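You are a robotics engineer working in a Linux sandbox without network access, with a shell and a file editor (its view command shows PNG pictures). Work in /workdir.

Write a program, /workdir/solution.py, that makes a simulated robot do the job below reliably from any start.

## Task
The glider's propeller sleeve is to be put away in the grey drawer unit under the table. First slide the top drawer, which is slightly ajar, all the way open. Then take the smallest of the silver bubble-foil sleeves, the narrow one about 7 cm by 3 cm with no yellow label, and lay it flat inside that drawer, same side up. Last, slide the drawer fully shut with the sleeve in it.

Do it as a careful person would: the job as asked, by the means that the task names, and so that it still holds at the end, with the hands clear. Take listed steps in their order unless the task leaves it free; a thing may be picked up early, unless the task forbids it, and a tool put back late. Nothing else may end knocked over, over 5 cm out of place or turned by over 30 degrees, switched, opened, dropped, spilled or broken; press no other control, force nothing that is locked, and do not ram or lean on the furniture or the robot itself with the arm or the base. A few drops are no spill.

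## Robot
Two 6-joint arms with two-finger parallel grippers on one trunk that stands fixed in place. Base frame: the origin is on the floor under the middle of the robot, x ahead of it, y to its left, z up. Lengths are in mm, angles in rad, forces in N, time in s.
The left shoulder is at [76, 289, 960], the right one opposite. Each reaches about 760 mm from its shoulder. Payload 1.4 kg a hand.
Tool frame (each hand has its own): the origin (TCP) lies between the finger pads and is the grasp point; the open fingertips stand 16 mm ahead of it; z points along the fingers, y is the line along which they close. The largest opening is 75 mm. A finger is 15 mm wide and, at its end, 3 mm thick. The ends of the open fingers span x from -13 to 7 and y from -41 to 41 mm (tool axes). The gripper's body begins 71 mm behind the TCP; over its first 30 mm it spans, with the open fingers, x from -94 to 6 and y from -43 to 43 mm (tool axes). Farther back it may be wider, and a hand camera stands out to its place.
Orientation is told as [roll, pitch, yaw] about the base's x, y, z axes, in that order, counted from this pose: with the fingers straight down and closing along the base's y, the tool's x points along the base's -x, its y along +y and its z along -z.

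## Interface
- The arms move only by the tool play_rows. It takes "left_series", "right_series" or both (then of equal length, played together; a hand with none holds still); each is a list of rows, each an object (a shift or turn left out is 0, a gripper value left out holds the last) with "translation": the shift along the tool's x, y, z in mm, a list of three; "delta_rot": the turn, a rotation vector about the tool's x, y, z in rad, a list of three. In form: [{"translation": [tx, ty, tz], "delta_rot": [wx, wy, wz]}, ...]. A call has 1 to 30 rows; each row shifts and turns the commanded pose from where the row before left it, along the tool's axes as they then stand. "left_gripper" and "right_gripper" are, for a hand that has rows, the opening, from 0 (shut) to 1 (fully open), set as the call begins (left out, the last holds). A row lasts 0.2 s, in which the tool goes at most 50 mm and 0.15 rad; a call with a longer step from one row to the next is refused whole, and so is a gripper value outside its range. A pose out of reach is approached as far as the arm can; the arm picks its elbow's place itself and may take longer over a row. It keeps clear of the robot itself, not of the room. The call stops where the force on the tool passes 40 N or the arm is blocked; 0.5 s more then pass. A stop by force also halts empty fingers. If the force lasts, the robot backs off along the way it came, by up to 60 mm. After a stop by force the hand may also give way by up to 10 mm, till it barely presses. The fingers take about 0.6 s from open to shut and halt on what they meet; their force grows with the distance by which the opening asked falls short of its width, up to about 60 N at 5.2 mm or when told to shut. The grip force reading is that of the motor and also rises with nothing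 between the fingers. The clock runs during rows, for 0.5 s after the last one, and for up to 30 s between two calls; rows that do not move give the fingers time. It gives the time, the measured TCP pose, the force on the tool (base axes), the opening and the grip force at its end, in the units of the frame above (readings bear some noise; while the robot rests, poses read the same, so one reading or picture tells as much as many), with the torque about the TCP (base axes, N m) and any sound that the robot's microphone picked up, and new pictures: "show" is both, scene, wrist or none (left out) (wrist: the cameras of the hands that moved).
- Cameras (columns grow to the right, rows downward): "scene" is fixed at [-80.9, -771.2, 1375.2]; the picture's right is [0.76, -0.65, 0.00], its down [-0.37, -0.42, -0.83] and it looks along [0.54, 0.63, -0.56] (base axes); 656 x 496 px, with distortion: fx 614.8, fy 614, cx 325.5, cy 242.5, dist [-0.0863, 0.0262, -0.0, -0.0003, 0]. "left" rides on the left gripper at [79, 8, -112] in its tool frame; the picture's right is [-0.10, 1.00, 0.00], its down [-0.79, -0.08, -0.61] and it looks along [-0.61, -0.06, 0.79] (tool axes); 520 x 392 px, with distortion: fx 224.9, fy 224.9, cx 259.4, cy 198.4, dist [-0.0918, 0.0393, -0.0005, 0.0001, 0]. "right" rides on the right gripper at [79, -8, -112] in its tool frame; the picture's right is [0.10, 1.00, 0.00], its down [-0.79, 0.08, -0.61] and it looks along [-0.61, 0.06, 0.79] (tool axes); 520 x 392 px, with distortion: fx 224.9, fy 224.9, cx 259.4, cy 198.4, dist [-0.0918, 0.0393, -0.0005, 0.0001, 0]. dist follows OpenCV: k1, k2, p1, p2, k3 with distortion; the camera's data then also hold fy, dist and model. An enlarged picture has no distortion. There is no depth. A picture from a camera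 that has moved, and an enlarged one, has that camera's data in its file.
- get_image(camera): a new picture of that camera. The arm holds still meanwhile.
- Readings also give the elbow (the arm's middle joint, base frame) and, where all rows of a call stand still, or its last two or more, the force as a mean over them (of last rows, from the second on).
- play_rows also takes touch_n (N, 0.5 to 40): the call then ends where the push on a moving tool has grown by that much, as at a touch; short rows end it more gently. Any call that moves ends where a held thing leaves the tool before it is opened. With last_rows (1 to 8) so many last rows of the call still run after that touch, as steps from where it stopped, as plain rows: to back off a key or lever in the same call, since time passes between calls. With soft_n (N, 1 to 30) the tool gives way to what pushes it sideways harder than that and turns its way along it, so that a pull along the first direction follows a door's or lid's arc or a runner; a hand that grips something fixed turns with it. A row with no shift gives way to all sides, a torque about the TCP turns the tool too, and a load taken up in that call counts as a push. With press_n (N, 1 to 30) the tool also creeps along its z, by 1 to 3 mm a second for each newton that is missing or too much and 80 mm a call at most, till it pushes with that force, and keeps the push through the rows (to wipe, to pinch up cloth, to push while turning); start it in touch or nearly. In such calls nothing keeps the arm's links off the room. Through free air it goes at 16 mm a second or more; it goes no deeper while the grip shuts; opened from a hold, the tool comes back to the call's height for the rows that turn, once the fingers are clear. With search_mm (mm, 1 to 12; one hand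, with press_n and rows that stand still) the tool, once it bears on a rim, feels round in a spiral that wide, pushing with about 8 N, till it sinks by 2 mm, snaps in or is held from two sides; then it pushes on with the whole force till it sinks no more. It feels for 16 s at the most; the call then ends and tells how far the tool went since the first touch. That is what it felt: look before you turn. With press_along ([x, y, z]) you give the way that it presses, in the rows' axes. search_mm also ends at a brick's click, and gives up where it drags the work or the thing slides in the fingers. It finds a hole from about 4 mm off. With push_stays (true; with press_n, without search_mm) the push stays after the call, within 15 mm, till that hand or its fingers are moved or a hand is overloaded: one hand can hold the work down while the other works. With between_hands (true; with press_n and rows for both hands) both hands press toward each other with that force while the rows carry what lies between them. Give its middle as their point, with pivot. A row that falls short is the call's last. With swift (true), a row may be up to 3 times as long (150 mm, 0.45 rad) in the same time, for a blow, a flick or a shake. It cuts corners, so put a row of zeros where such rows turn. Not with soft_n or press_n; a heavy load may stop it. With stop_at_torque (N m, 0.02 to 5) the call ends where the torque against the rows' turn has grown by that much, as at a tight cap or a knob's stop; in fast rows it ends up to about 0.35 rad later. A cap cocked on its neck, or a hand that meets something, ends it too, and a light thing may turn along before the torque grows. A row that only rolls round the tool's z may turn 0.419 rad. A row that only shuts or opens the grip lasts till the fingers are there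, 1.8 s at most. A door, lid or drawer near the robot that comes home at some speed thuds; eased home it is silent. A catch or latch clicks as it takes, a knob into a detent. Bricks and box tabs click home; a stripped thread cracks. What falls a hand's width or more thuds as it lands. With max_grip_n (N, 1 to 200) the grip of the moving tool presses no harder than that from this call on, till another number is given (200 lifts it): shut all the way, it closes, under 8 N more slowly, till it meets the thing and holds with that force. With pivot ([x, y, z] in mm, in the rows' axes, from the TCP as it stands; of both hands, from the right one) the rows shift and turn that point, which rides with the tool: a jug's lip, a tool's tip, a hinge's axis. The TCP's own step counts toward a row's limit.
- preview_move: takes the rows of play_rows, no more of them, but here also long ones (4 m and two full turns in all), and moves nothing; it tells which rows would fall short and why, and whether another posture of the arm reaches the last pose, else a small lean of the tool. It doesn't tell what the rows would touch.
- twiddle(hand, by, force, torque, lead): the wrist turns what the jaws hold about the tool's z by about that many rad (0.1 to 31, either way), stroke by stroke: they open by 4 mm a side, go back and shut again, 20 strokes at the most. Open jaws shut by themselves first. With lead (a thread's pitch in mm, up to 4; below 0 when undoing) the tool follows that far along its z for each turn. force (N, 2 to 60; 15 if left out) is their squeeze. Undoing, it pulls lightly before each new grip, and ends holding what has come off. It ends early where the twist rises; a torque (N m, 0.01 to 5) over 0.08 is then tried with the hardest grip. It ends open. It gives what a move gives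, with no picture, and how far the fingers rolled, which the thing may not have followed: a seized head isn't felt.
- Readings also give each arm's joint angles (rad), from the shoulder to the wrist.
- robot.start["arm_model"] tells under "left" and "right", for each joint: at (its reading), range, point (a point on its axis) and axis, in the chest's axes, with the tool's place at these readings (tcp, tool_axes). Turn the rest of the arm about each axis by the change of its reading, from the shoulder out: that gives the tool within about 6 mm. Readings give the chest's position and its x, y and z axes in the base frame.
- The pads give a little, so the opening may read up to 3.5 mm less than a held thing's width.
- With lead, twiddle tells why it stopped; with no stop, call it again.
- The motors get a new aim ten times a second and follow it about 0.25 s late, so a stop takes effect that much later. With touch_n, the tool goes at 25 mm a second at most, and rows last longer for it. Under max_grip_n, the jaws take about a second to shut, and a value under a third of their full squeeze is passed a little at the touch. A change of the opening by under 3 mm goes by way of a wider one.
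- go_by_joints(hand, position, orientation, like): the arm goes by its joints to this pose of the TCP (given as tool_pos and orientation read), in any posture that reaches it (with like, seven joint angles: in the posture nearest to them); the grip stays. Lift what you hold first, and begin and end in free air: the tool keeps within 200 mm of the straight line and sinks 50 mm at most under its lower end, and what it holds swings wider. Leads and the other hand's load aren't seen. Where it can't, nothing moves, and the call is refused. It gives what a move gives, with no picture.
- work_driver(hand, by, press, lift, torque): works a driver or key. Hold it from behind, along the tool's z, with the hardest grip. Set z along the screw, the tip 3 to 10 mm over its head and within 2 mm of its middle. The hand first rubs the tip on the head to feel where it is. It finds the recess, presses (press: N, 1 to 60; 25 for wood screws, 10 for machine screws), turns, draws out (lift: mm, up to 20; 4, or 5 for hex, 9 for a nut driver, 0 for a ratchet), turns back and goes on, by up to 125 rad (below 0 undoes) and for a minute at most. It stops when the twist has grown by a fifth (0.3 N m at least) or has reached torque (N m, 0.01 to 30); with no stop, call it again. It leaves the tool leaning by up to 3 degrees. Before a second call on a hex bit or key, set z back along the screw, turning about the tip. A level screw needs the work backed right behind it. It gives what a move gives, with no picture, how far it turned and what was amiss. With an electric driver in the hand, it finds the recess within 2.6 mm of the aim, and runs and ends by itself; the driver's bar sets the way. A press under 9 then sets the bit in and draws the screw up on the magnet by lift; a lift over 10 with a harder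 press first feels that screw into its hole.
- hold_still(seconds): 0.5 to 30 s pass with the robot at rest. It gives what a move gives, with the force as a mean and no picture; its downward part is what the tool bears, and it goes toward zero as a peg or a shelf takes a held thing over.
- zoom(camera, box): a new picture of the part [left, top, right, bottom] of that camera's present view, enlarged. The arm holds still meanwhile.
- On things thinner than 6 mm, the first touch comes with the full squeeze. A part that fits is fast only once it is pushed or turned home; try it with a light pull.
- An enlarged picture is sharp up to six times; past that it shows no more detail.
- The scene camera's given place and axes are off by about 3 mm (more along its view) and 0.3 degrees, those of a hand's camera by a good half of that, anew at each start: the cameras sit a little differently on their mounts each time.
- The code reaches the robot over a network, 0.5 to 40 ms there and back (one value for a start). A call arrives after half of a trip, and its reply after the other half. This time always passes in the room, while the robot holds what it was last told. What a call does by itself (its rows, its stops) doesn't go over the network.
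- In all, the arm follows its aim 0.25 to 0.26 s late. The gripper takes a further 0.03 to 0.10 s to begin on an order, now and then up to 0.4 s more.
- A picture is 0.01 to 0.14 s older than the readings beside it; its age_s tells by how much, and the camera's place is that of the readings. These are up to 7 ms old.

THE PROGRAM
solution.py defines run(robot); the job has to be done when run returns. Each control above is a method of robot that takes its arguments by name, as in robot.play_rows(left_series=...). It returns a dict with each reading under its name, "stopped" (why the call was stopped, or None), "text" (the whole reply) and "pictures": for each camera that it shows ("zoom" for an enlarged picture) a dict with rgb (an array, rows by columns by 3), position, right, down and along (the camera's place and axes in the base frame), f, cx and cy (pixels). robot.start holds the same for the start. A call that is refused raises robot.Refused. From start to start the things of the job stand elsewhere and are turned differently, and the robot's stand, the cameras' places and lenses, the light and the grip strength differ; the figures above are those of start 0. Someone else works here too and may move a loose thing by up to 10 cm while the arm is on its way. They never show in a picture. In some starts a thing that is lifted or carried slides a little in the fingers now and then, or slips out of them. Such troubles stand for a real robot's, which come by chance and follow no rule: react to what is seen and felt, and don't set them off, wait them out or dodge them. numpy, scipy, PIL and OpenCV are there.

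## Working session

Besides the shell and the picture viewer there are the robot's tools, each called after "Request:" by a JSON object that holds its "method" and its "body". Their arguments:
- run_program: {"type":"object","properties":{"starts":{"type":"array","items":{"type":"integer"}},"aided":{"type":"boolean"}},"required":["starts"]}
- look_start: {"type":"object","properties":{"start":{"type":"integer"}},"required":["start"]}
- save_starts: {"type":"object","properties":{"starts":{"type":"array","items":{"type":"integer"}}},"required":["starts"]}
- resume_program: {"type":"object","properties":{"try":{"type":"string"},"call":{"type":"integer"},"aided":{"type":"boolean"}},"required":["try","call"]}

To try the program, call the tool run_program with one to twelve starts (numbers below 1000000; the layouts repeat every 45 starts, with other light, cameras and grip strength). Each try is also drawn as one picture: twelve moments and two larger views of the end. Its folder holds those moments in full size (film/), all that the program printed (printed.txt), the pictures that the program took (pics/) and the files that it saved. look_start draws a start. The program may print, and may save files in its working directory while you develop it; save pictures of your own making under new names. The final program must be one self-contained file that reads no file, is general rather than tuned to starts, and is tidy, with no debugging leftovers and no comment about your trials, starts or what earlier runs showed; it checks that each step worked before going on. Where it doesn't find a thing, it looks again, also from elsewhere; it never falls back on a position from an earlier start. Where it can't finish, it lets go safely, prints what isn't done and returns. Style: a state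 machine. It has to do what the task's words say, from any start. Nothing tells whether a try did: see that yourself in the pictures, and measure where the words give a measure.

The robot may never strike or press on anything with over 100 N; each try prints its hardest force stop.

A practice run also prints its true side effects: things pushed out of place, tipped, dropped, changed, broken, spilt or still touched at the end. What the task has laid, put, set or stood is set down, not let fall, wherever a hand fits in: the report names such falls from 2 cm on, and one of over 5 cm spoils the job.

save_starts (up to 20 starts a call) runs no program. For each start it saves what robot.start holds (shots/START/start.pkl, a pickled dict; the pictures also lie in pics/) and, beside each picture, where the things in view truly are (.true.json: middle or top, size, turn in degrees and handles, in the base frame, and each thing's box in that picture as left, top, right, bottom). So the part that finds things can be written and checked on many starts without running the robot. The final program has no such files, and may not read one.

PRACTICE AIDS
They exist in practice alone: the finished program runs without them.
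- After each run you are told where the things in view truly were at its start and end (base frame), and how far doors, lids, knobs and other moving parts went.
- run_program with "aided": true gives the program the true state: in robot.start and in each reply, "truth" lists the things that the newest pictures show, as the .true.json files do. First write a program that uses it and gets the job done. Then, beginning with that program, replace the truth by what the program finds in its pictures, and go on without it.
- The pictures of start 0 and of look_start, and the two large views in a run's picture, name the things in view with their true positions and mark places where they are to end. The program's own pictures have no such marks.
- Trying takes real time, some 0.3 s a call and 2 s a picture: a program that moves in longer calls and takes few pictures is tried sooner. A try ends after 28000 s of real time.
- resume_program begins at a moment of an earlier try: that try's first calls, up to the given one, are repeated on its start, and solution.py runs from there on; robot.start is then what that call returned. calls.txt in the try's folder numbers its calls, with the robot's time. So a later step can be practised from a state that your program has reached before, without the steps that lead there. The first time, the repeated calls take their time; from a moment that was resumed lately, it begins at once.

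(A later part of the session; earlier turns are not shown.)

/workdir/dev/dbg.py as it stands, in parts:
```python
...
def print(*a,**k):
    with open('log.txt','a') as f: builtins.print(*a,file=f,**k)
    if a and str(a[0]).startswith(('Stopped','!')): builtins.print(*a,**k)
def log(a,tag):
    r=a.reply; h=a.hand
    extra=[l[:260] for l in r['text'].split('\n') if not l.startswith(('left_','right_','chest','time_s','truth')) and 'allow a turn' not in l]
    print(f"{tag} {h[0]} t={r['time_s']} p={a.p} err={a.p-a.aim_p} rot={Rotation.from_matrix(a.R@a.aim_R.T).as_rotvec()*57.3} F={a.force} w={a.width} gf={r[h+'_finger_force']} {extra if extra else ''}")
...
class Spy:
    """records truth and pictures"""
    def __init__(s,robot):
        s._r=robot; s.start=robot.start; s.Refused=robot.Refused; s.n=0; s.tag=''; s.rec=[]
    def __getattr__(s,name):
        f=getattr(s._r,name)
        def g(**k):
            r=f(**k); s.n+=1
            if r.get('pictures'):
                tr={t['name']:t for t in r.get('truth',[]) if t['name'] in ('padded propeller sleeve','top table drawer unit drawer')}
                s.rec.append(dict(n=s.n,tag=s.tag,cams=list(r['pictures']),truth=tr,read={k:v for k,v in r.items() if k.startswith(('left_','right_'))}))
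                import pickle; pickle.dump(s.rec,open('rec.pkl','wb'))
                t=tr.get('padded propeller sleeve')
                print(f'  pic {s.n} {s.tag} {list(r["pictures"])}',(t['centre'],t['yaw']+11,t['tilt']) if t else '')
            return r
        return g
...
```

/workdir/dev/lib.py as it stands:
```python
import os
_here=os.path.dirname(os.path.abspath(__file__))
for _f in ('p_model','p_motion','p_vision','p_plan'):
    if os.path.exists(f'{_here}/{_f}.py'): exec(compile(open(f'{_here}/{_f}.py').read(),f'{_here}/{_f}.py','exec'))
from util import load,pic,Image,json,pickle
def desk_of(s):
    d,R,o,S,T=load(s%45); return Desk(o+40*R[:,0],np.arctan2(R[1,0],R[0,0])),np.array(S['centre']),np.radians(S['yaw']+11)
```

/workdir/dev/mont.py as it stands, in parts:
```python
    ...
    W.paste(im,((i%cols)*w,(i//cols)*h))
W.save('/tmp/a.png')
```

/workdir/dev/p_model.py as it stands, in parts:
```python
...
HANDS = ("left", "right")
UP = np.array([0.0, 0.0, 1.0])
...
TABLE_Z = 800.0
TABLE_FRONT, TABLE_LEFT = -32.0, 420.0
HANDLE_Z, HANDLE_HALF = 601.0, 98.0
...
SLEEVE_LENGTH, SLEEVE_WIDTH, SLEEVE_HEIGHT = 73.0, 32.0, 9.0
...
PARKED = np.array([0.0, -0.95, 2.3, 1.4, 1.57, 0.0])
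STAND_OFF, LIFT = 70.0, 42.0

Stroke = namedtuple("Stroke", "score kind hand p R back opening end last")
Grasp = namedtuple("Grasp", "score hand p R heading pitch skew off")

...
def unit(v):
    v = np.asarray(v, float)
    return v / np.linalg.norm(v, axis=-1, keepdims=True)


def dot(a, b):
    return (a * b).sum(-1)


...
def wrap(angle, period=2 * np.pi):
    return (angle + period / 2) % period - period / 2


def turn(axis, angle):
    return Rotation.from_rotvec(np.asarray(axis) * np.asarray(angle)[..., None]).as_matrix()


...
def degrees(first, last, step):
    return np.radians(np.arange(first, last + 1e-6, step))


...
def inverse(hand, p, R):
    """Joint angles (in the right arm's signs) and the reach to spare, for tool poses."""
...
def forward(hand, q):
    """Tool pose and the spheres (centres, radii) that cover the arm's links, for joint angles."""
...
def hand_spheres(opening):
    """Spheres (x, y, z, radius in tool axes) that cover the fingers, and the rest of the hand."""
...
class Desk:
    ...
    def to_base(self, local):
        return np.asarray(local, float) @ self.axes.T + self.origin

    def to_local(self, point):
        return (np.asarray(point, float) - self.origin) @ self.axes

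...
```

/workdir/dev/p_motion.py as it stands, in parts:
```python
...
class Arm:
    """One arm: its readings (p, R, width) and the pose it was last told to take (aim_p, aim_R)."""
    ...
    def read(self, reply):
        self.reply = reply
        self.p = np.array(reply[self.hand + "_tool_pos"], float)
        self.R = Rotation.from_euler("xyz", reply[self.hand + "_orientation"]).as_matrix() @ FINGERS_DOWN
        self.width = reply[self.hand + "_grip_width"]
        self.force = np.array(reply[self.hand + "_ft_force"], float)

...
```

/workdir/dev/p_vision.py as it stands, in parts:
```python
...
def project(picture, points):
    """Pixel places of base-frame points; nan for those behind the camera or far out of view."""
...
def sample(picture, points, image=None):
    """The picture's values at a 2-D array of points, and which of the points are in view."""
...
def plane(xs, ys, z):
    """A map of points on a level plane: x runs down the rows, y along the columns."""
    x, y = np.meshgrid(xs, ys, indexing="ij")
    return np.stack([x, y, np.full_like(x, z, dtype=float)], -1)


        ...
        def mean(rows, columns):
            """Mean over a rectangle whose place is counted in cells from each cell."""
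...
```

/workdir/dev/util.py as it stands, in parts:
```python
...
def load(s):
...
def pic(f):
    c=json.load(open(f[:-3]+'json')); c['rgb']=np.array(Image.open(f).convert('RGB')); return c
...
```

```bash
cd /workdir/dev; cat >> p_vision.py <<'E'


def hide_arms(picture, arms):
    """Mark the part of a scene picture that the arms cover."""
    blind = np.zeros(picture["rgb"].shape[:2], np.uint8)
    for arm in arms:
        p, R, centres, radii = forward(arm.hand, inverse(arm.hand, arm.p, arm.R)[0])
        spheres = np.vstack(hand_spheres(arm.width))
        centres, radii = np.vstack([centres, p + spheres[:, :3] @ R.T]), np.r_[radii, spheres[:, 3]] + 16
        sizes = picture["f"] * radii / ((centres - picture["position"]) @ picture["along"])
        for middle, size in zip(project(picture, centres), sizes):
            if np.isfinite(middle).all():
                cv2.circle(blind, middle.round().astype(int).tolist(), int(size), 1, -1)
    return dict(picture, blind=blind)


def hide_hand(picture, arm):
    """Mark the part of a hand camera's picture that its own fingers and gripper cover."""
    blind = np.zeros(picture["rgb"].shape[:2], np.uint8)
    for side in (-1, 1):
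        corners = [(x, side * (arm.width / 2 + y), z) for z, xs, ys in ((18, (-7, 8), (-2, 5)), (-58, (-50, 12), (-2, 30)))
                   for x in xs for y in ys]
        outline = project(picture, arm.p + np.array(corners) @ arm.R.T)
        cv2.fillConvexPoly(blind, cv2.convexHull(outline.round().astype(np.int32)), 1)
    blind[int(project(picture, arm.p - 52 * arm.R[:, 2])[1]):] = 1
    return dict(picture, blind=blind)


def background(values, seen, cells):
    """The median of the seen values round each cell, over a square about so many cells wide."""
    low, high = np.percentile(values[seen], [1, 99]) + [0, 1e-3]
    filled = np.where(seen, values, np.median(values[seen]))
    coded = np.clip((filled - low) / (high - low) * 255, 0, 255).astype(np.uint8)
    return low + cv2.medianBlur(coded, int(cells) | 1) / 255 * (high - low)


def sleeve_shapes(picture, points, mask, seen):
    """Each blob of the mask as a thing of the sleeve's height: misfit in size, middle, axis, cells."""
    count, labels = cv2.connectedComponents(mask.astype(np.uint8))
    for cells in (labels == k for k in range(1, count)):
        if cells.sum() < 60:
            continue
        middle = points[cells].mean(0)
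        sight = middle - picture["position"]
        smear = sight[:2] / sight[2] * SLEEVE_HEIGHT * 0.22
        spread, axes = np.linalg.eigh(np.cov(points[cells][:, :2].T) - np.outer(smear, smear))
        width, length = 4 * np.sqrt(np.maximum(spread, 4))
        rim = cv2.dilate(cells.astype(np.uint8), np.ones((5, 5), np.uint8)).astype(bool) & ~cells
        misfit = np.hypot(np.log(length / SLEEVE_LENGTH) / 0.16, np.log(width / SLEEVE_WIDTH) / 0.33)
        yield misfit + 5 * (1 - seen[rim].mean()), middle, np.arctan2(axes[1, 1], axes[0, 1]), cells


def find_on_table(picture, desk, xs, ys):
    """The sleeve within these bounds on the table: a small grey, glittering thing on cardboard."""
    xs = np.arange(max(xs[0], TABLE_FRONT - 25), xs[1], CELL)
    ys = np.arange(ys[0], min(ys[1], TABLE_LEFT + 25), CELL)
    points = desk.to_base(plane(xs, ys, TABLE_Z + SLEEVE_HEIGHT / 2))
    rgb, seen = sample(picture, points)
    if seen.sum() < 2000:
        return None
    smooth = cv2.GaussianBlur(rgb, (0, 0), 1.2 / CELL)
    grey = smooth[..., 2] / (smooth[..., 0] + 1)
    cardboard = np.percentile(grey[seen], 30)
    grey = (grey - cardboard) / max(1 - cardboard, 0.2)
    grey -= np.clip(background(grey, seen, 100 / CELL), -0.3, 0.15)
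    light = np.log(rgb.sum(-1) + 30)
    found = []
    for limit in (0.2, 0.3, 0.42):
        mask = cv2.morphologyEx(((grey > limit) & seen).astype(np.uint8), cv2.MORPH_CLOSE, np.ones((3, 3), np.uint8))
        mask = cv2.morphologyEx(mask, cv2.MORPH_OPEN, np.ones((5, 5), np.uint8))
        for misfit, middle, axis, cells in sleeve_shapes(picture, points, mask, seen):
            found.append((misfit, middle, axis, limit, np.mean(grey[cells]), np.std(light[cells]), np.mean(light[cells]) - np.median(light[seen])))
    return sorted(found, key=lambda f: f[0]), rgb, grey
E
sed -i 's/^SLEEVE_LENGTH, SLEEVE_WIDTH, SLEEVE_HEIGHT = .*/SLEEVE_LENGTH, SLEEVE_WIDTH, SLEEVE_HEIGHT = 73.0, 24.0, 9.0/; s/^STAND_OFF, LIFT = 70.0, 42.0/STAND_OFF, LIFT = 70.0, 42.0\nCELL = 1.25/' p_model.py
cat >> lib.py <<'E'
class FakeRobot:
    def __init__(s,d): s.start=d
def arms_of(d): return [Arm(FakeRobot(d),h) for h in HANDS]
import glob
def run_pics(pattern):
    """(start, rec, picture) for all recorded pictures"""
    for f in sorted(glob.glob(f'/workdir/runs/{pattern}/rec.pkl')):
        dn=os.path.dirname(f); s=int(dn.split('start')[-1]); rec=pickle.load(open(f,'rb'))
        files=[x for x in sorted(glob.glob(dn+'/pics/*.png')) if not os.path.basename(x).startswith('000')]
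        items=[(r,c) for r in rec for c in r['cams']]
        if len(files)!=len(items): continue
        for (r,c),fn in zip(items,files):
            P=pic(fn)
            for k in ('position','right','down','along'): P[k]=np.array(P[k],float)
            yield s,r,c,P,fn
E
cat > t_sl.py <<'E'
from lib import *
import time
tiles=[]
for s in range(65):
    D,c,yaw=desk_of(s); d=load(s)[0]; P=hide_arms(d['pictures']['scene'],arms_of(d)); t=time.time()
    F,rgb,grey=find_on_table(P,D,(-99,330),(-330,999))
    good=[f for f in F if np.linalg.norm(f[1]-c)<35]; bad=[f for f in F if np.linalg.norm(f[1]-c)>=35]
    fm=lambda f:f'm{f[0]:.1f} l{f[3]} g{f[4]:.2f} sd{f[5]:.2f} b{f[6]:.2f}'
    print(s,(fm(good[0])+f' e{(good[0][1]-c)[:2]} a{np.degrees(wrap(good[0][2]-yaw,np.pi)):.0f}') if good else 'MISS',' | ',(fm(bad[0])+f' {D.to_local(bad[0][1])[:2]}') if bad and bad[0][0]<3.5 else '')
    l=D.to_local(c); i,j=int((l[0]+57)/CELL),int((l[1]+330)/CELL); T=np.pad(rgb,((50,50),(50,50),(0,0)))[i:i+100,j:j+100]; G=np.pad(grey,50)[i:i+100,j:j+100]
    T=np.ascontiguousarray(np.clip(T,0,255).astype(np.uint8)); cv2.putText(T,str(s),(2,12),0,0.4,(0,255,255))
    tiles.append(T)
print(time.time()-t)
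Image.fromarray(np.vstack([np.hstack(tiles[k:k+13]) for k in range(0,65,13)])).save('/tmp/a.png')
E
python3 t_sl.py
```

```text
0 m0.1 l0.3 g0.52 sd0.16 b0.04 e[0.7 4.6] a7  |  m2.5 l0.3 g0.45 sd0.25 b-0.53 [315.2 398.8]
1 m0.2 l0.3 g0.57 sd0.16 b0.00 e[-3.9  3.2] a4  |  
2 m0.2 l0.3 g0.53 sd0.19 b0.00 e[2.1 6.8] a4  |  
3 m0.3 l0.2 g0.48 sd0.17 b-0.08 e[ 8.4 -4.1] a3  |  
4 m0.2 l0.2 g0.54 sd0.24 b0.00 e[-2.4  3.4] a2  |  m2.2 l0.42 g0.47 sd0.11 b-0.33 [306.6 323.7]
5 m0.5 l0.2 g0.48 sd0.19 b0.01 e[4.3 7. ] a2  |  
6 m0.1 l0.2 g0.53 sd0.31 b-0.07 e[ 9.3 -3.5] a4  |  
7 m0.3 l0.3 g0.51 sd0.14 b0.09 e[2.2 4.2] a7  |  m2.8 l0.2 g0.23 sd0.03 b0.14 [ -21.8 -263.7]
8 m8.5 l0.2 g0.47 sd0.19 b0.06 e[ -2.4 -31.3] a-47  |  
9 m0.3 l0.2 g0.49 sd0.17 b-0.00 e[ 3.1 -7.2] a6  |  m1.1 l0.2 g0.24 sd0.12 b-0.73 [-50.1 189.6]
10 m0.3 l0.2 g0.53 sd0.22 b-0.04 e[-6.   0.4] a4  |  
11 m0.3 l0.2 g0.49 sd0.18 b-0.11 e[-4.   1.2] a4  |  m1.4 l0.42 g0.46 sd0.08 b0.13 [309.4 257.8]
12 m0.3 l0.3 g0.56 sd0.17 b0.06 e[10.5  4.7] a6  |  m2.3 l0.2 g0.31 sd0.02 b0.25 [  -8.6 -266.9]
13 m0.2 l0.2 g0.54 sd0.18 b-0.05 e[-1.5  9.5] a3  |  
14 m0.7 l0.2 g0.41 sd0.24 b-0.08 e[-1.7 -6.8] a6  |  m1.5 l0.3 g0.35 sd0.08 b0.08 [302.3 337.3]
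15 m0.4 l0.3 g0.59 sd0.10 b0.11 e[-5.4 12.1] a6  |  m1.4 l0.42 g0.48 sd0.10 b0.15 [301.3 318.7]
16 m0.2 l0.2 g0.57 sd0.21 b-0.10 e[-2.6 11.2] a4  |  
17 m0.1 l0.2 g0.51 sd0.20 b-0.07 e[-3.8  1.2] a3  |  m3.2 l0.2 g0.25 sd0.14 b-0.71 [ -53.4 -220.9]
18 m0.2 l0.2 g0.47 sd0.21 b-0.07 e[5.4 0.4] a4  |  
19 m0.4 l0.2 g0.45 sd0.18 b-0.14 e[ 4.1 11.4] a4  |  m1.0 l0.42 g0.45 sd0.06 b-0.36 [314.2 261.2]
20 m0.1 l0.2 g0.55 sd0.27 b-0.07 e[-4.5  0. ] a3  |  
21 m0.0 l0.3 g0.59 sd0.19 b0.07 e[-12.6   6.1] a4  |  
22 m0.0 l0.3 g0.55 sd0.20 b0.01 e[ 5.6 10.5] a7  |  m2.4 l0.2 g0.33 sd0.03 b0.24 [ -14.2 -261. ]
23 m0.1 l0.2 g0.46 sd0.21 b-0.17 e[5.3 8.7] a6  |  
24 m0.4 l0.2 g0.45 sd0.18 b-0.06 e[ 7.4 -9.8] a5  |  m2.4 l0.2 g0.36 sd0.04 b0.20 [ -14.1 -271.5]
25 m0.5 l0.2 g0.45 sd0.16 b-0.06 e[-2.2  2.2] a7  |  m2.3 l0.42 g0.44 sd0.06 b-0.27 [304.5 264.7]
26 m0.1 l0.2 g0.48 sd0.18 b-0.02 e[-3.3 -2.3] a5  |  m1.8 l0.42 g0.44 sd0.07 b0.08 [291.6 310.8]
27 m0.3 l0.2 g0.49 sd0.16 b-0.05 e[-4.   7.9] a6  |  m1.5 l0.42 g0.48 sd0.11 b-0.36 [312.5 273.8]
28 m0.1 l0.3 g0.51 sd0.14 b0.00 e[-8.6  3.7] a5  |  m2.1 l0.42 g0.46 sd0.08 b-0.26 [308.9 271.3]
29 m0.3 l0.3 g0.55 sd0.14 b0.03 e[ 2.4 10.3] a5  |  
30 m0.4 l0.2 g0.50 sd0.24 b-0.09 e[ -1.9 -12.1] a4  |  m2.5 l0.2 g0.30 sd0.04 b0.20 [ -23.9 -267.8]
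31 m0.1 l0.2 g0.55 sd0.21 b-0.05 e[-5.2  9.3] a4  |  
32 m0.1 l0.2 g0.51 sd0.23 b-0.05 e[  0.4 -10.8] a3  |  m2.4 l0.42 g0.46 sd0.08 b-0.37 [305.6 169.5]
33 m0.5 l0.3 g0.59 sd0.17 b0.05 e[-9.4 17.6] a5  |  
34 m0.2 l0.2 g0.43 sd0.20 b-0.15 e[ 15.8 -11.9] a3  |  m2.3 l0.3 g0.31 sd0.04 b-0.71 [ -50.  -260.5]
35 m0.1 l0.3 g0.59 sd0.22 b-0.08 e[0.5 0.4] a4  |  
36 m0.2 l0.3 g0.53 sd0.21 b-0.05 e[-7.2  4.1] a3  |  m3.4 l0.3 g0.31 sd0.01 b-0.62 [-54.9   8.3]
37 m0.3 l0.3 g0.57 sd0.19 b0.07 e[4.6 5.9] a3  |  m1.9 l0.42 g0.48 sd0.11 b-0.37 [314.9 262.4]
38 m0.4 l0.2 g0.47 sd0.22 b-0.10 e[-7.   4.7] a3  |  
39 m0.3 l0.3 g0.56 sd0.14 b0.07 e[ 3.9 14.3] a5  |  m1.1 l0.42 g0.47 sd0.09 b-0.32 [313.8 284.8]
40 m0.2 l0.2 g0.52 sd0.19 b-0.03 e[6.1 3.9] a5  |  m1.8 l0.2 g0.30 sd0.13 b-0.76 [-51.9 286.2]
41 m0.4 l0.2 g0.46 sd0.23 b-0.13 e[3.1 4.8] a3  |  m2.3 l0.2 g0.41 sd0.03 b0.26 [ -16.1 -258.8]
42 m0.4 l0.2 g0.48 sd0.22 b-0.05 e[5.8 3.2] a5  |  m2.2 l0.42 g0.43 sd0.04 b-0.28 [307.7 367.5]
43 m0.2 l0.2 g0.41 sd0.11 b-0.02 e[-8.3 -7.4] a5  |  
44 m0.4 l0.3 g0.57 sd0.19 b-0.01 e[-11.   -4.7] a6  |  
45 m0.2 l0.2 g0.53 sd0.22 b-0.04 e[-1.2  6.1] a4  |  m1.2 l0.2 g0.23 sd0.03 b-0.79 [ -50.6 -285. ]
46 m0.1 l0.2 g0.47 sd0.18 b-0.00 e[ -2.9 -15.5] a4  |  m1.8 l0.42 g0.44 sd0.09 b-0.42 [310.6 323.2]
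47 m0.4 l0.2 g0.49 sd0.16 b-0.02 e[ 6.9 14.8] a3  |  m1.6 l0.42 g0.50 sd0.12 b-0.33 [311.5 262.3]
48 m0.6 l0.2 g0.45 sd0.18 b-0.10 e[-6.6  4.4] a4  |  m1.5 l0.42 g0.44 sd0.07 b0.11 [306.1 341.3]
49 m0.2 l0.2 g0.59 sd0.25 b-0.03 e[-4.8  6.2] a3  |  
50 m0.5 l0.2 g0.51 sd0.20 b0.00 e[-1.3  0.6] a1  |  m2.0 l0.2 g0.34 sd0.11 b-0.36 [306.5 431.5]
51 m0.1 l0.2 g0.44 sd0.23 b-0.12 e[-2.7  2.3] a4  |  
52 m0.3 l0.3 g0.52 sd0.13 b0.05 e[-7.2  7.5] a6  |  m3.0 l0.3 g0.33 sd0.02 b-0.80 [ -53.1 -288.9]
53 m0.6 l0.2 g0.48 sd0.25 b-0.08 e[-0.8 -2.7] a3  |  m1.3 l0.42 g0.45 sd0.07 b0.11 [297.4 317.9]
54 m0.5 l0.3 g0.53 sd0.20 b0.07 e[-9.3 -0.8] a6  |  m1.1 l0.42 g0.43 sd0.02 b-0.39 [300.9 396.8]
55 m0.3 l0.2 g0.52 sd0.16 b-0.02 e[ -5.7 -20.7] a6  |  
56 m0.3 l0.2 g0.48 sd0.20 b-0.04 e[-2.1 -2.2] a3  |  m1.5 l0.42 g0.44 sd0.06 b0.12 [305.3 228.8]
57 m0.7 l0.2 g0.47 sd0.22 b0.01 e[13.9 -9.7] a6  |  m1.3 l0.42 g0.46 sd0.08 b0.10 [303.3 335. ]
58 m0.2 l0.2 g0.59 sd0.18 b-0.01 e[-1.1 -1. ] a3  |  m2.9 l0.3 g0.33 sd0.05 b-0.50 [ -53.5 -299. ]
59 m0.1 l0.2 g0.55 sd0.24 b-0.07 e[ 0.4 -3.4] a4  |  
60 m0.4 l0.2 g0.47 sd0.19 b-0.04 e[-8.   1.7] a3  |  m2.1 l0.2 g0.34 sd0.02 b0.15 [ -20.3 -262.6]
61 m0.3 l0.2 g0.50 sd0.18 b-0.02 e[-3.4 11.1] a6  |  m1.6 l0.42 g0.49 sd0.12 b-0.44 [313.1 279.1]
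62 m0.1 l0.2 g0.54 sd0.21 b-0.06 e[-6.   3.9] a3  |  
63 m0.0 l0.2 g0.49 sd0.24 b-0.08 e[ 0.3 -7.4] a4  |  m1.4 l0.42 g0.44 sd0.05 b0.10 [307.4 259.2]
64 m0.3 l0.2 g0.50 sd0.23 b-0.06 e[-1.9 -7.4] a5  |  m3.3 l0.2 g0.25 sd0.08 b-0.75 [-53.4 191. ]
0.04825735092163086
```

View /tmp/a.png

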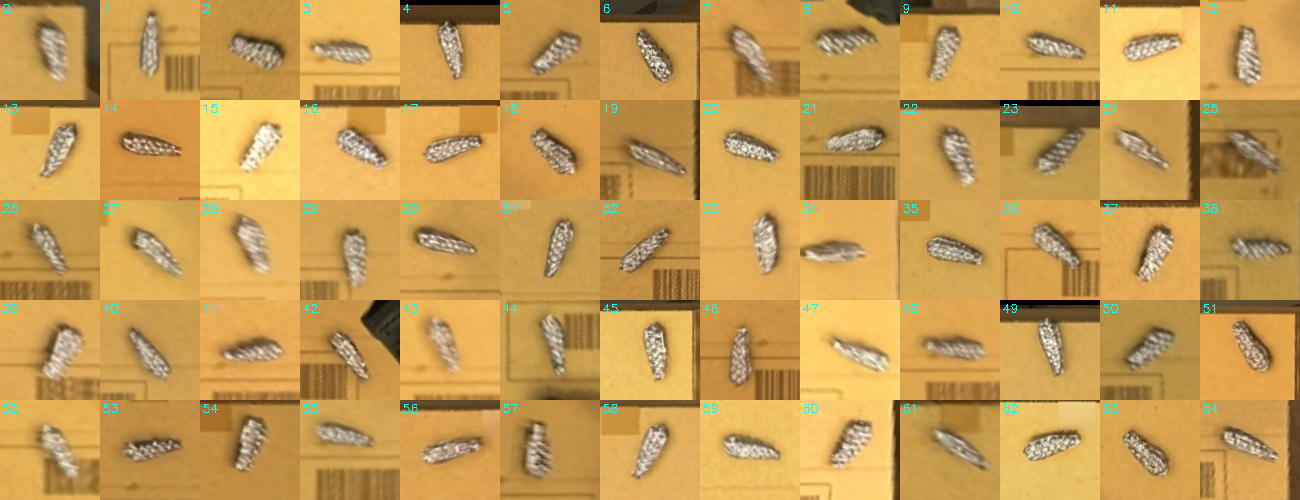

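```bash
cd /workdir/dev; python3 - <<'E'
s=open('/workdir/dev/p_vision.py').read()
i=s.index('def background')
s=s[:i]+'''def blur(values, seen, size):
    """The mean of the seen values round each cell, within about size mm."""
    weight = seen.astype(np.float32)
    return (cv2.GaussianBlur(values * weight, (0, 0), size / CELL)
            / (cv2.GaussianBlur(weight, (0, 0), size / CELL) + 1e-3))


def glitter(rgb, seen):
    """How much the brightness varies within a few millimetres of each cell."""
    light = np.log(rgb.sum(-1) + 30)
    return np.sqrt(np.maximum(blur(light ** 2, seen, 3) - blur(light, seen, 3) ** 2, 0))


def match_sleeve(picture, desk, points, likeness, seen):
    """Where a patch of the sleeve's size stands out most in the likeness map (0 to 1): Sighting."""
    offsets = plane(*[np.arange(-36, 37) * CELL] * 2, 0)[..., :2]
    sight = (points[len(points) // 2, points.shape[1] // 2] - picture["position"]) @ desk.axes
    smear = np.clip(sight[:2] / sight[2] * SLEEVE_HEIGHT / 2, -25, 25)
    weight = seen.astype(np.float32)
    best = None
    for angle in degrees(0, 172.5, 7.5):
        half_axes = turn(UP, angle)[:2, :2] * [SLEEVE_LENGTH / 2, SLEEVE_WIDTH / 2]
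        shape = half_axes @ half_axes.T + np.outer(smear, smear)

        def within(margin):
            return dot(offsets @ np.linalg.inv(shape + margin ** 2 * np.eye(2)), offsets) < 1

        def mean(kernel):
            kernel = (kernel / kernel.sum()).astype(np.float32)
            share = cv2.filter2D(weight, -1, kernel, borderType=cv2.BORDER_CONSTANT)
            total = cv2.filter2D(likeness * weight, -1, kernel, borderType=cv2.BORDER_CONSTANT)
            return total / np.maximum(share, 0.05), share

        inside, share = mean(within(0))
        around, _ = mean(within(25) & ~within(10))
        score = (inside - 1.3 * around) * np.clip(share / 0.85, 0, 1)
        cell = np.unravel_index(score.argmax(), score.shape)
        if best is None or score[cell] > best.score:
            best = Sighting(score[cell], points[cell], desk.yaw + angle, picture["position"])
    return best


def find_on_table(picture, desk, low, high):
    """The sleeve between these corners (desk frame): a small grey, glittering thing on cardboard."""
    xs = np.arange(max(low[0], TABLE_FRONT - 30), high[0], CELL)
    ys = np.arange(low[1], min(high[1], TABLE_LEFT + 30), CELL)
    points = desk.to_base(plane(xs, ys, TABLE_Z + SLEEVE_HEIGHT / 2))
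    rgb, seen = sample(picture, points)
    if seen.sum() < 1500:
        return None
    smooth = cv2.GaussianBlur(rgb, (0, 0), 1.2 / CELL)
    blueness = smooth[..., 2] / (smooth[..., 0] + 1)
    cardboard = np.percentile(blueness[seen], 25)
    grey = np.clip(((blueness - cardboard) / max(1 - cardboard, 0.2) - 0.12) / 0.25, 0, 1)
    light = np.log(rgb.sum(-1) + 30)
    dim = np.median(light[seen & (grey < 0.5)]) - blur(light, seen, 4)
    likeness = grey * np.clip((0.65 - dim) / 0.3, 0, 1) * np.clip(glitter(rgb, seen) / 0.08, 0.3, 1)
    return match_sleeve(picture, desk, points, likeness.astype(np.float32), seen)
'''
open('/workdir/dev/p_vision.py','w').write(s)
s=open('/workdir/dev/p_model.py').read()
s=s.replace("CELL = 1.25","CELL = 1.5").replace('Grasp = namedtuple','Sighting = namedtuple("Sighting", "score centre axis eye")\nGrasp = namedtuple')
open('/workdir/dev/p_model.py','w').write(s)
s=open('/workdir/dev/lib.py').read()
s=s.replace("S['yaw']+11","S['yaw']+15")
open('/workdir/dev/lib.py','w').write(s)
E
cat > t_sl.py <<'E'
from lib import *
import time
out=[]
for s in range(65):
    D,c,yaw=desk_of(s); d=load(s)[0]; P=hide_arms(d['pictures']['scene'],arms_of(d)); t=time.time()
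    f=find_on_table(P,D,(-99,-330),(330,999)); t=time.time()-t
    P2=dict(P); b=P['blind'].copy(); cv2.circle(b,project(P,c).round().astype(int).tolist(),30,1,-1); P2['blind']=b
    g=find_on_table(P2,D,(-99,-330),(330,999))
    out.append((s,f.score,np.linalg.norm(f.centre-c),np.degrees(wrap(f.axis-yaw,np.pi)),g.score,*D.to_local(g.centre)[:2]))
o=np.array(out); np.set_printoptions(precision=2)
print('score',np.sort(o[:,1])[:8],np.median(o[:,1]),'err',np.sort(o[:,2])[-5:],'ang',o[:,3].mean(),o[:,3].std(),t)
print(o[np.argsort(-o[:,4])[:6]])
for s,r,cam,P,fn in run_pics('013*'):
    t=r['truth'].get('padded propeller sleeve')
    if not t or t['centre'][2]<790 or r['tag'] not in('look','pick','find_sleeve'): continue
    D=desk_of(s)[0]; c=np.array(t['centre']); l=D.to_local(c)
    if cam in HANDS:
        A=Arm(FakeRobot(r['read']),cam)
        if A.width<60: continue
        P=hide_hand(P,A); f=find_on_table(P,D,l-110,l+110); ex=f'tcp {A.p-c} el {np.degrees(np.arcsin(unit(P["position"]-c)[2])):.0f}'
    else: f=find_on_table(P,D,(-99,-330),(330,999)); ex=''
    print(s,r['n'],r['tag'],cam,f and f'{f.score:.2f} {(f.centre-c)[:2].round()} {np.degrees(wrap(f.axis-np.radians(t["yaw"]+15),np.pi)):.0f}',ex)
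E
python3 t_sl.py
```

```text
score [0.56 0.72 0.74 0.78 0.78 0.79 0.8  0.8 ] 0.8621734976768494 err [ 16.69  19.05  20.18  21.24 270.07] ang -0.09999999999999867 2.978383660774619 0.5499868392944336
[[  7.     0.91   5.23  -0.     0.68 317.5  270.  ]
 [ 61.     0.84  12.51   5.     0.68 322.   360.  ]
 [ 37.     0.88   7.83   2.5    0.66 320.5  388.5 ]
 [ 19.     0.8   12.86   2.5    0.64 323.5  339.  ]
 [ 39.     0.86  15.82  -2.     0.63 316.   285.  ]
 [ 18.     0.88   3.58  -2.     0.62 313.   238.5 ]]
17 26 find_sleeve scene 0.88 [-3.  3.] -1 
17 27 find_sleeve zoom 0.88 [-3.  3.] -1 Traceback (most recent call last):
  File "/workdir/dev/t_sl.py", line 18, in <module>
    A=Arm(FakeRobot(r['read']),cam)
  File "/workdir/dev/p_motion.py", line 59, in __init__
    self.read(robot.start)
    ~~~~~~~~~^^^^^^^^^^^^^
  File "/workdir/dev/p_motion.py", line 66, in read
    self.p = np.array(reply[self.hand + "_tool_pos"], float)
                      ~~~~~^^^^^^^^^^^^^^^^^^^^^^^^^
KeyError: 'right_tool_pos'
```

```bash
cd /workdir/dev; for s in 2 3 6 17; do python3 -c "
import pickle,glob
r=pickle.load(open('/workdir/runs/013_start$s/rec.pkl','rb')); print(len(r),[(x['n'],x['cams'][0][0]) for x in r]); print([f.split('/')[-1][:5] for f in sorted(glob.glob('/workdir/runs/013_start$s/pics/*.png'))])"; done; cat ../runs/013_start17/pics/035_right.json | head -c 700
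```

```text
14 [(3, 's'), (5, 'r'), (15, 'r'), (41, 'r'), (52, 'r'), (54, 's'), (55, 'z'), (57, 'l'), (59, 'l'), (63, 'l'), (64, 'l'), (65, 'l'), (68, 's'), (69, 'z')]
['000_l', '000_r', '000_s', '004_s', '007_r', '019_r', '049_r', '063_r', '066_s', '067_z', '069_l', '072_l', '076_l', '077_l', '079_l', '083_s', '084_z']
20 [(3, 's'), (5, 'l'), (31, 'l'), (33, 's'), (34, 'z'), (36, 'l'), (38, 'l'), (43, 'l'), (44, 'l'), (45, 'l'), (48, 's'), (49, 'z'), (51, 'l'), (53, 'l'), (57, 'l'), (58, 'l'), (59, 'l'), (60, 'l'), (65, 'l'), (66, 'l')]
['000_l', '000_r', '000_s', '004_s', '007_l', '038_l', '040_s', '041_z', '044_l', '046_l', '052_l', '053_l', '055_l', '059_s', '060_z', '063_l', '065_l', '069_l', '071_l', '072_l', '074_l', '080_l', '082_l']
14 [(3, 's'), (5, 'r'), (16, 'l'), (42, 'l'), (44, 's'), (45, 'z'), (47, 'l'), (49, 'l'), (53, 'l'), (54, 'l'), (55, 'l'), (56, 'l'), (60, 'l'), (61, 'l')]
['000_l', '000_r', '000_s', '004_s', '007_r', '021_l', '052_l', '055_s', '056_z', '058_l', '061_l', '065_l', '066_l', '068_l', '069_l', '075_l', '076_l']
13 [(3, 's'), (5, 'l'), (24, 'l'), (26, 's'), (27, 'z'), (29, 'r'), (31, 'r'), (37, 'r'), (38, 'r'), (39, 'r'), (40, 'r'), (46, 'r'), (47, 'r')]
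['000_l', '000_r', '000_s', '004_s', '007_l', '029_l', '032_s', '033_z', '035_r', '038_r', '045_r', '046_r', '048_r', '049_r', '056_r', '057_r']
{"position": [484.7, -48.1, 943.1], "right": [-0.2254, 0.9718, -0.0696], "down": [0.1178, 0.098, 0.9881], "along": [0.9671, 0.2146, -0.1366], "f": 224.9, "cx": 259.4, "cy": 198.4, "fy": 224.9, "dist": [-0.0918, 0.0393, -0.0005, 0.0001, 0], "model": "radial", "age_s": 0.038}
```

```bash
cd /workdir/dev; python3 - <<'E'
s=open('/workdir/dev/p_vision.py').read()
s=s.replace('''        around, _ = mean(within(25) & ~within(10))
        score = (inside - 1.3 * around) * np.clip(share / 0.85, 0, 1)
''','''        around, known = mean(within(25) & ~within(10))
        score = (inside - 1.3 * around) * np.clip(share / 0.85, 0, 1) - 0.4 * np.maximum(0.85 - known, 0)
''')
open('/workdir/dev/p_vision.py','w').write(s)
s=open('/workdir/dev/dbg.py').read()
s=s.replace("r=f(**k); s.n+=1","r=f(**k); s.n+=1; s.last.update({k:v for k,v in r.items() if k.startswith(('left_','right_'))})").replace("s.rec=[]","s.rec=[]; s.last={}").replace("read={k:v for k,v in r.items() if k.startswith(('left_','right_'))}","read=dict(s.last)")
open('/workdir/dev/dbg.py','w').write(s)
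E
cat >> lib.py <<'E'
def arm_for(r,cam,P,width=75):
    if cam+'_tool_pos' in r['read']: return Arm(FakeRobot(r['read']),cam)
    d=load(0)[0]; A=Arm(FakeRobot(d),cam); Q=d['pictures'][cam]
    C0=np.stack([Q['right'],Q['down'],Q['along']],1); C=np.stack([P['right'],P['down'],P['along']],1)
    M=C@C0.T; A.p=P['position']+M@(A.p-Q['position']); A.R=M@A.R; A.width=width; return A
E
sed -i 's/A=Arm(FakeRobot(r\[.read.\]),cam)/A=arm_for(r,cam,P)/; s/(330,999)/(300,999)/g' t_sl.py; python3 t_sl.py
```

```text
score [0.34 0.72 0.74 0.78 0.78 0.79 0.8  0.8 ] 0.8624188899993896 err [ 16.69  19.05  20.18  21.24 228.43] ang -0.9076923076923062 8.260141695419174 0.5138132572174072
[[  34.      0.82   20.18   -4.      0.65  290.5   261.  ]
 [  30.      0.82   10.67   -1.      0.64  290.5   261.  ]
 [  40.      0.88    6.34    2.5     0.63  292.    237.  ]
 [  48.      0.83    7.48   -1.5     0.63  290.5   259.5 ]
 [  24.      0.78    9.99    5.      0.62  -15.5  -271.5 ]
 [  41.      0.79    4.64   -0.5     0.62  -17.   -259.5 ]]
17 26 find_sleeve scene 0.89 [-3.  3.] -1 
17 27 find_sleeve zoom 0.89 [-3.  3.] -1 
17 29 look right 0.72 [-7.  0.] 7 tcp [-113.88  -21.69  114.75] el 29
17 31 pick right 0.42 [26. -3.] 22 tcp [-8.3  0.4 49.4] el 4
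17 37 pick right 0.41 [ 12. 100.] 7 tcp [-3.4  2.2  9.3] el -15
2 54 find_sleeve scene 0.89 [2. 6.] -2 
2 55 find_sleeve zoom 0.86 [2. 6.] -2 
2 57 look left 0.81 [ 7. -2.] -2 tcp [-96.13 -28.78  86.46] el 23
2 59 pick left 0.46 [  7. -26.] -79 tcp [-52.8  49.1  53.9] el 4
2 63 pick left 0.31 [ 88. -66.] 48 tcp [-49.8  49.7  12.5] el -10
2 68 find_sleeve scene 0.91 [3. 6.] -5 
2 69 find_sleeve zoom 0.89 [2. 6.] -5 
3 33 find_sleeve scene 0.85 [ 8. -5.] -2 
3 34 find_sleeve zoom 0.86 [10. -6.] -2 
3 36 look left 0.85 [-6. 12.] -2 tcp [-39.01  48.86  58.35] el 35
3 38 pick left 0.70 [-1.  5.] -1 tcp [-50.9  61.   44.8] el 23
3 43 pick left 0.45 [-5.  7.] -1 tcp [-47.7  63.   12.8] el 15
3 48 find_sleeve scene 0.83 [ 8. -6.] -1 
3 49 find_sleeve zoom 0.87 [ 9. -7.] -1 
3 51 look left 0.82 [3. 2.] -1 tcp [-14.59  12.3   69.92] el 84
3 53 pick left 0.85 [ 4. -3.] -1 tcp [-0.7  1.4 56.1] el 80
3 57 pick left 0.78 [ 5. -4.] -1 tcp [ 3.   3.1 13.5] el 77
32 59 find_sleeve scene 0.86 [ -1. -10.] -3 
32 60 find_sleeve zoom 0.88 [-1. -8.] -3 
32 62 look left 0.90 [-5. -2.] -3 tcp [-41.24  36.94  78.36] el 34
32 64 pick left 0.88 [-4. -2.] -3 tcp [-5.7 11.7 63.4] el 31
32 71 pick left 0.86 [-4. -4.] -3 tcp [-4.8 10.3  9.3] el 13
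6 44 find_sleeve scene 0.85 [ 8. -3.] -3 
6 45 find_sleeve zoom 0.82 [ 7. -1.] -3 
6 47 look left 0.88 [ 23. -15.] -3 tcp [-122.06   35.75  106.73] el 24
6 49 pick left 0.07 [34. 20.] 42 tcp [-23.    1.4  56.3] el 2
6 53 pick left 0.54 [-56.  17.] 42 tcp [-19.3  -0.1  14.9] el -14
7 26 find_sleeve scene 0.90 [2. 5.] -0 
7 27 find_sleeve zoom 0.93 [3. 6.] -0 
7 29 look left 0.81 [-3. -2.] -0 tcp [ 5.74 15.52 71.6 ] el 81
7 31 pick left 0.84 [ 0. -3.] -0 tcp [ 0.4  0.1 49.6] el 58
7 37 pick left 0.72 [-1. -4.] -0 tcp [ 2.1  0.1 11.6] el 50
```

```bash
cd /workdir/dev; python3 - <<'E'
s=open('/workdir/dev/p_vision.py').read()
s=s.replace('''        cell = np.unravel_index(score.argmax(), score.shape)
''','''        score[~inner] = -1
        cell = np.unravel_index(score.argmax(), score.shape)
''').replace('''    best = None
    for angle in degrees(0, 172.5, 7.5):''','''    inner = np.pad(np.ones(np.subtract(seen.shape, 2 * RIM), bool), RIM)
    best = None
    for angle in degrees(0, 172.5, 7.5):''')
s=s.replace('''    xs = np.arange(max(low[0], TABLE_FRONT - 30), high[0], CELL)
    ys = np.arange(low[1], min(high[1], TABLE_LEFT + 30), CELL)
    points = desk.to_base(plane(xs, ys, TABLE_Z + SLEEVE_HEIGHT / 2))
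''','''    low, high = np.maximum(low[:2], [TABLE_FRONT - 15, -900]), np.minimum(high[:2], [900, TABLE_LEFT + 15])
    points = patch(desk, low, high, TABLE_Z + SLEEVE_HEIGHT / 2)
''')
s=s.replace('''def blur(''','''def patch(desk, low, high, z):
    """A map of base-frame points over a level rectangle of the desk frame and a rim round it."""
    xs, ys = (np.arange(low[k] - RIM * CELL, high[k] + (RIM + 1) * CELL, CELL) for k in (0, 1))
    return desk.to_base(plane(xs, ys, z))


def blur(''')
open('/workdir/dev/p_vision.py','w').write(s)
s=open('/workdir/dev/p_model.py').read()
s=s.replace("CELL = 1.5","CELL, RIM = 1.5, 28")
open('/workdir/dev/p_model.py','w').write(s)
E
sed -i 's/(300,999)/(280,999)/g' t_sl.py; python3 t_sl.py | head -7; cat > /tmp/t.py <<'E'
import sys; sys.path.insert(0,'/workdir/dev')
from lib import *
T=[]
for s,r,cam,P,fn in run_pics('013*'):
    if r['tag']=='hold_handle':
        D=desk_of(s)[0]; now=r['truth']['top table drawer unit drawer']['now']
        rgb,seen=sample(P,D.to_base(plane(np.arange(-70,70,.5)-now,np.arange(-160,160,1.),HANDLE_Z)))
        T.append(np.hstack([cv2.resize(P['rgb'],(372,280)),rgb.astype(np.uint8)]))
T+=[0*T[0]]*(len(T)%2)
Image.fromarray(np.vstack([np.hstack(T[k:k+2]) for k in range(0,len(T),2)])).save('/tmp/a.png')
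E
python3 /tmp/t.py
```

```text
score [0.31 0.72 0.74 0.78 0.79 0.79 0.8  0.8 ] 0.8621574640274048 err [ 16.69  19.05  20.18  21.24 228.78] ang -0.6769230769230755 6.538307690497693 0.6096522808074951
[[  24.      0.78    9.99    5.      0.62  -15.5  -271.5 ]
 [  41.      0.79    4.64   -0.5     0.62  -17.   -259.5 ]
 [  22.      0.9    13.05    3.5     0.6   -15.5  -262.5 ]
 [  60.      0.89    8.26   -2.5     0.59  -23.   -262.5 ]
 [  12.      0.88   10.36   -1.      0.55   -9.5  -268.5 ]
 [  27.      0.91    9.5     0.      0.53  -17.   -262.5 ]]
```

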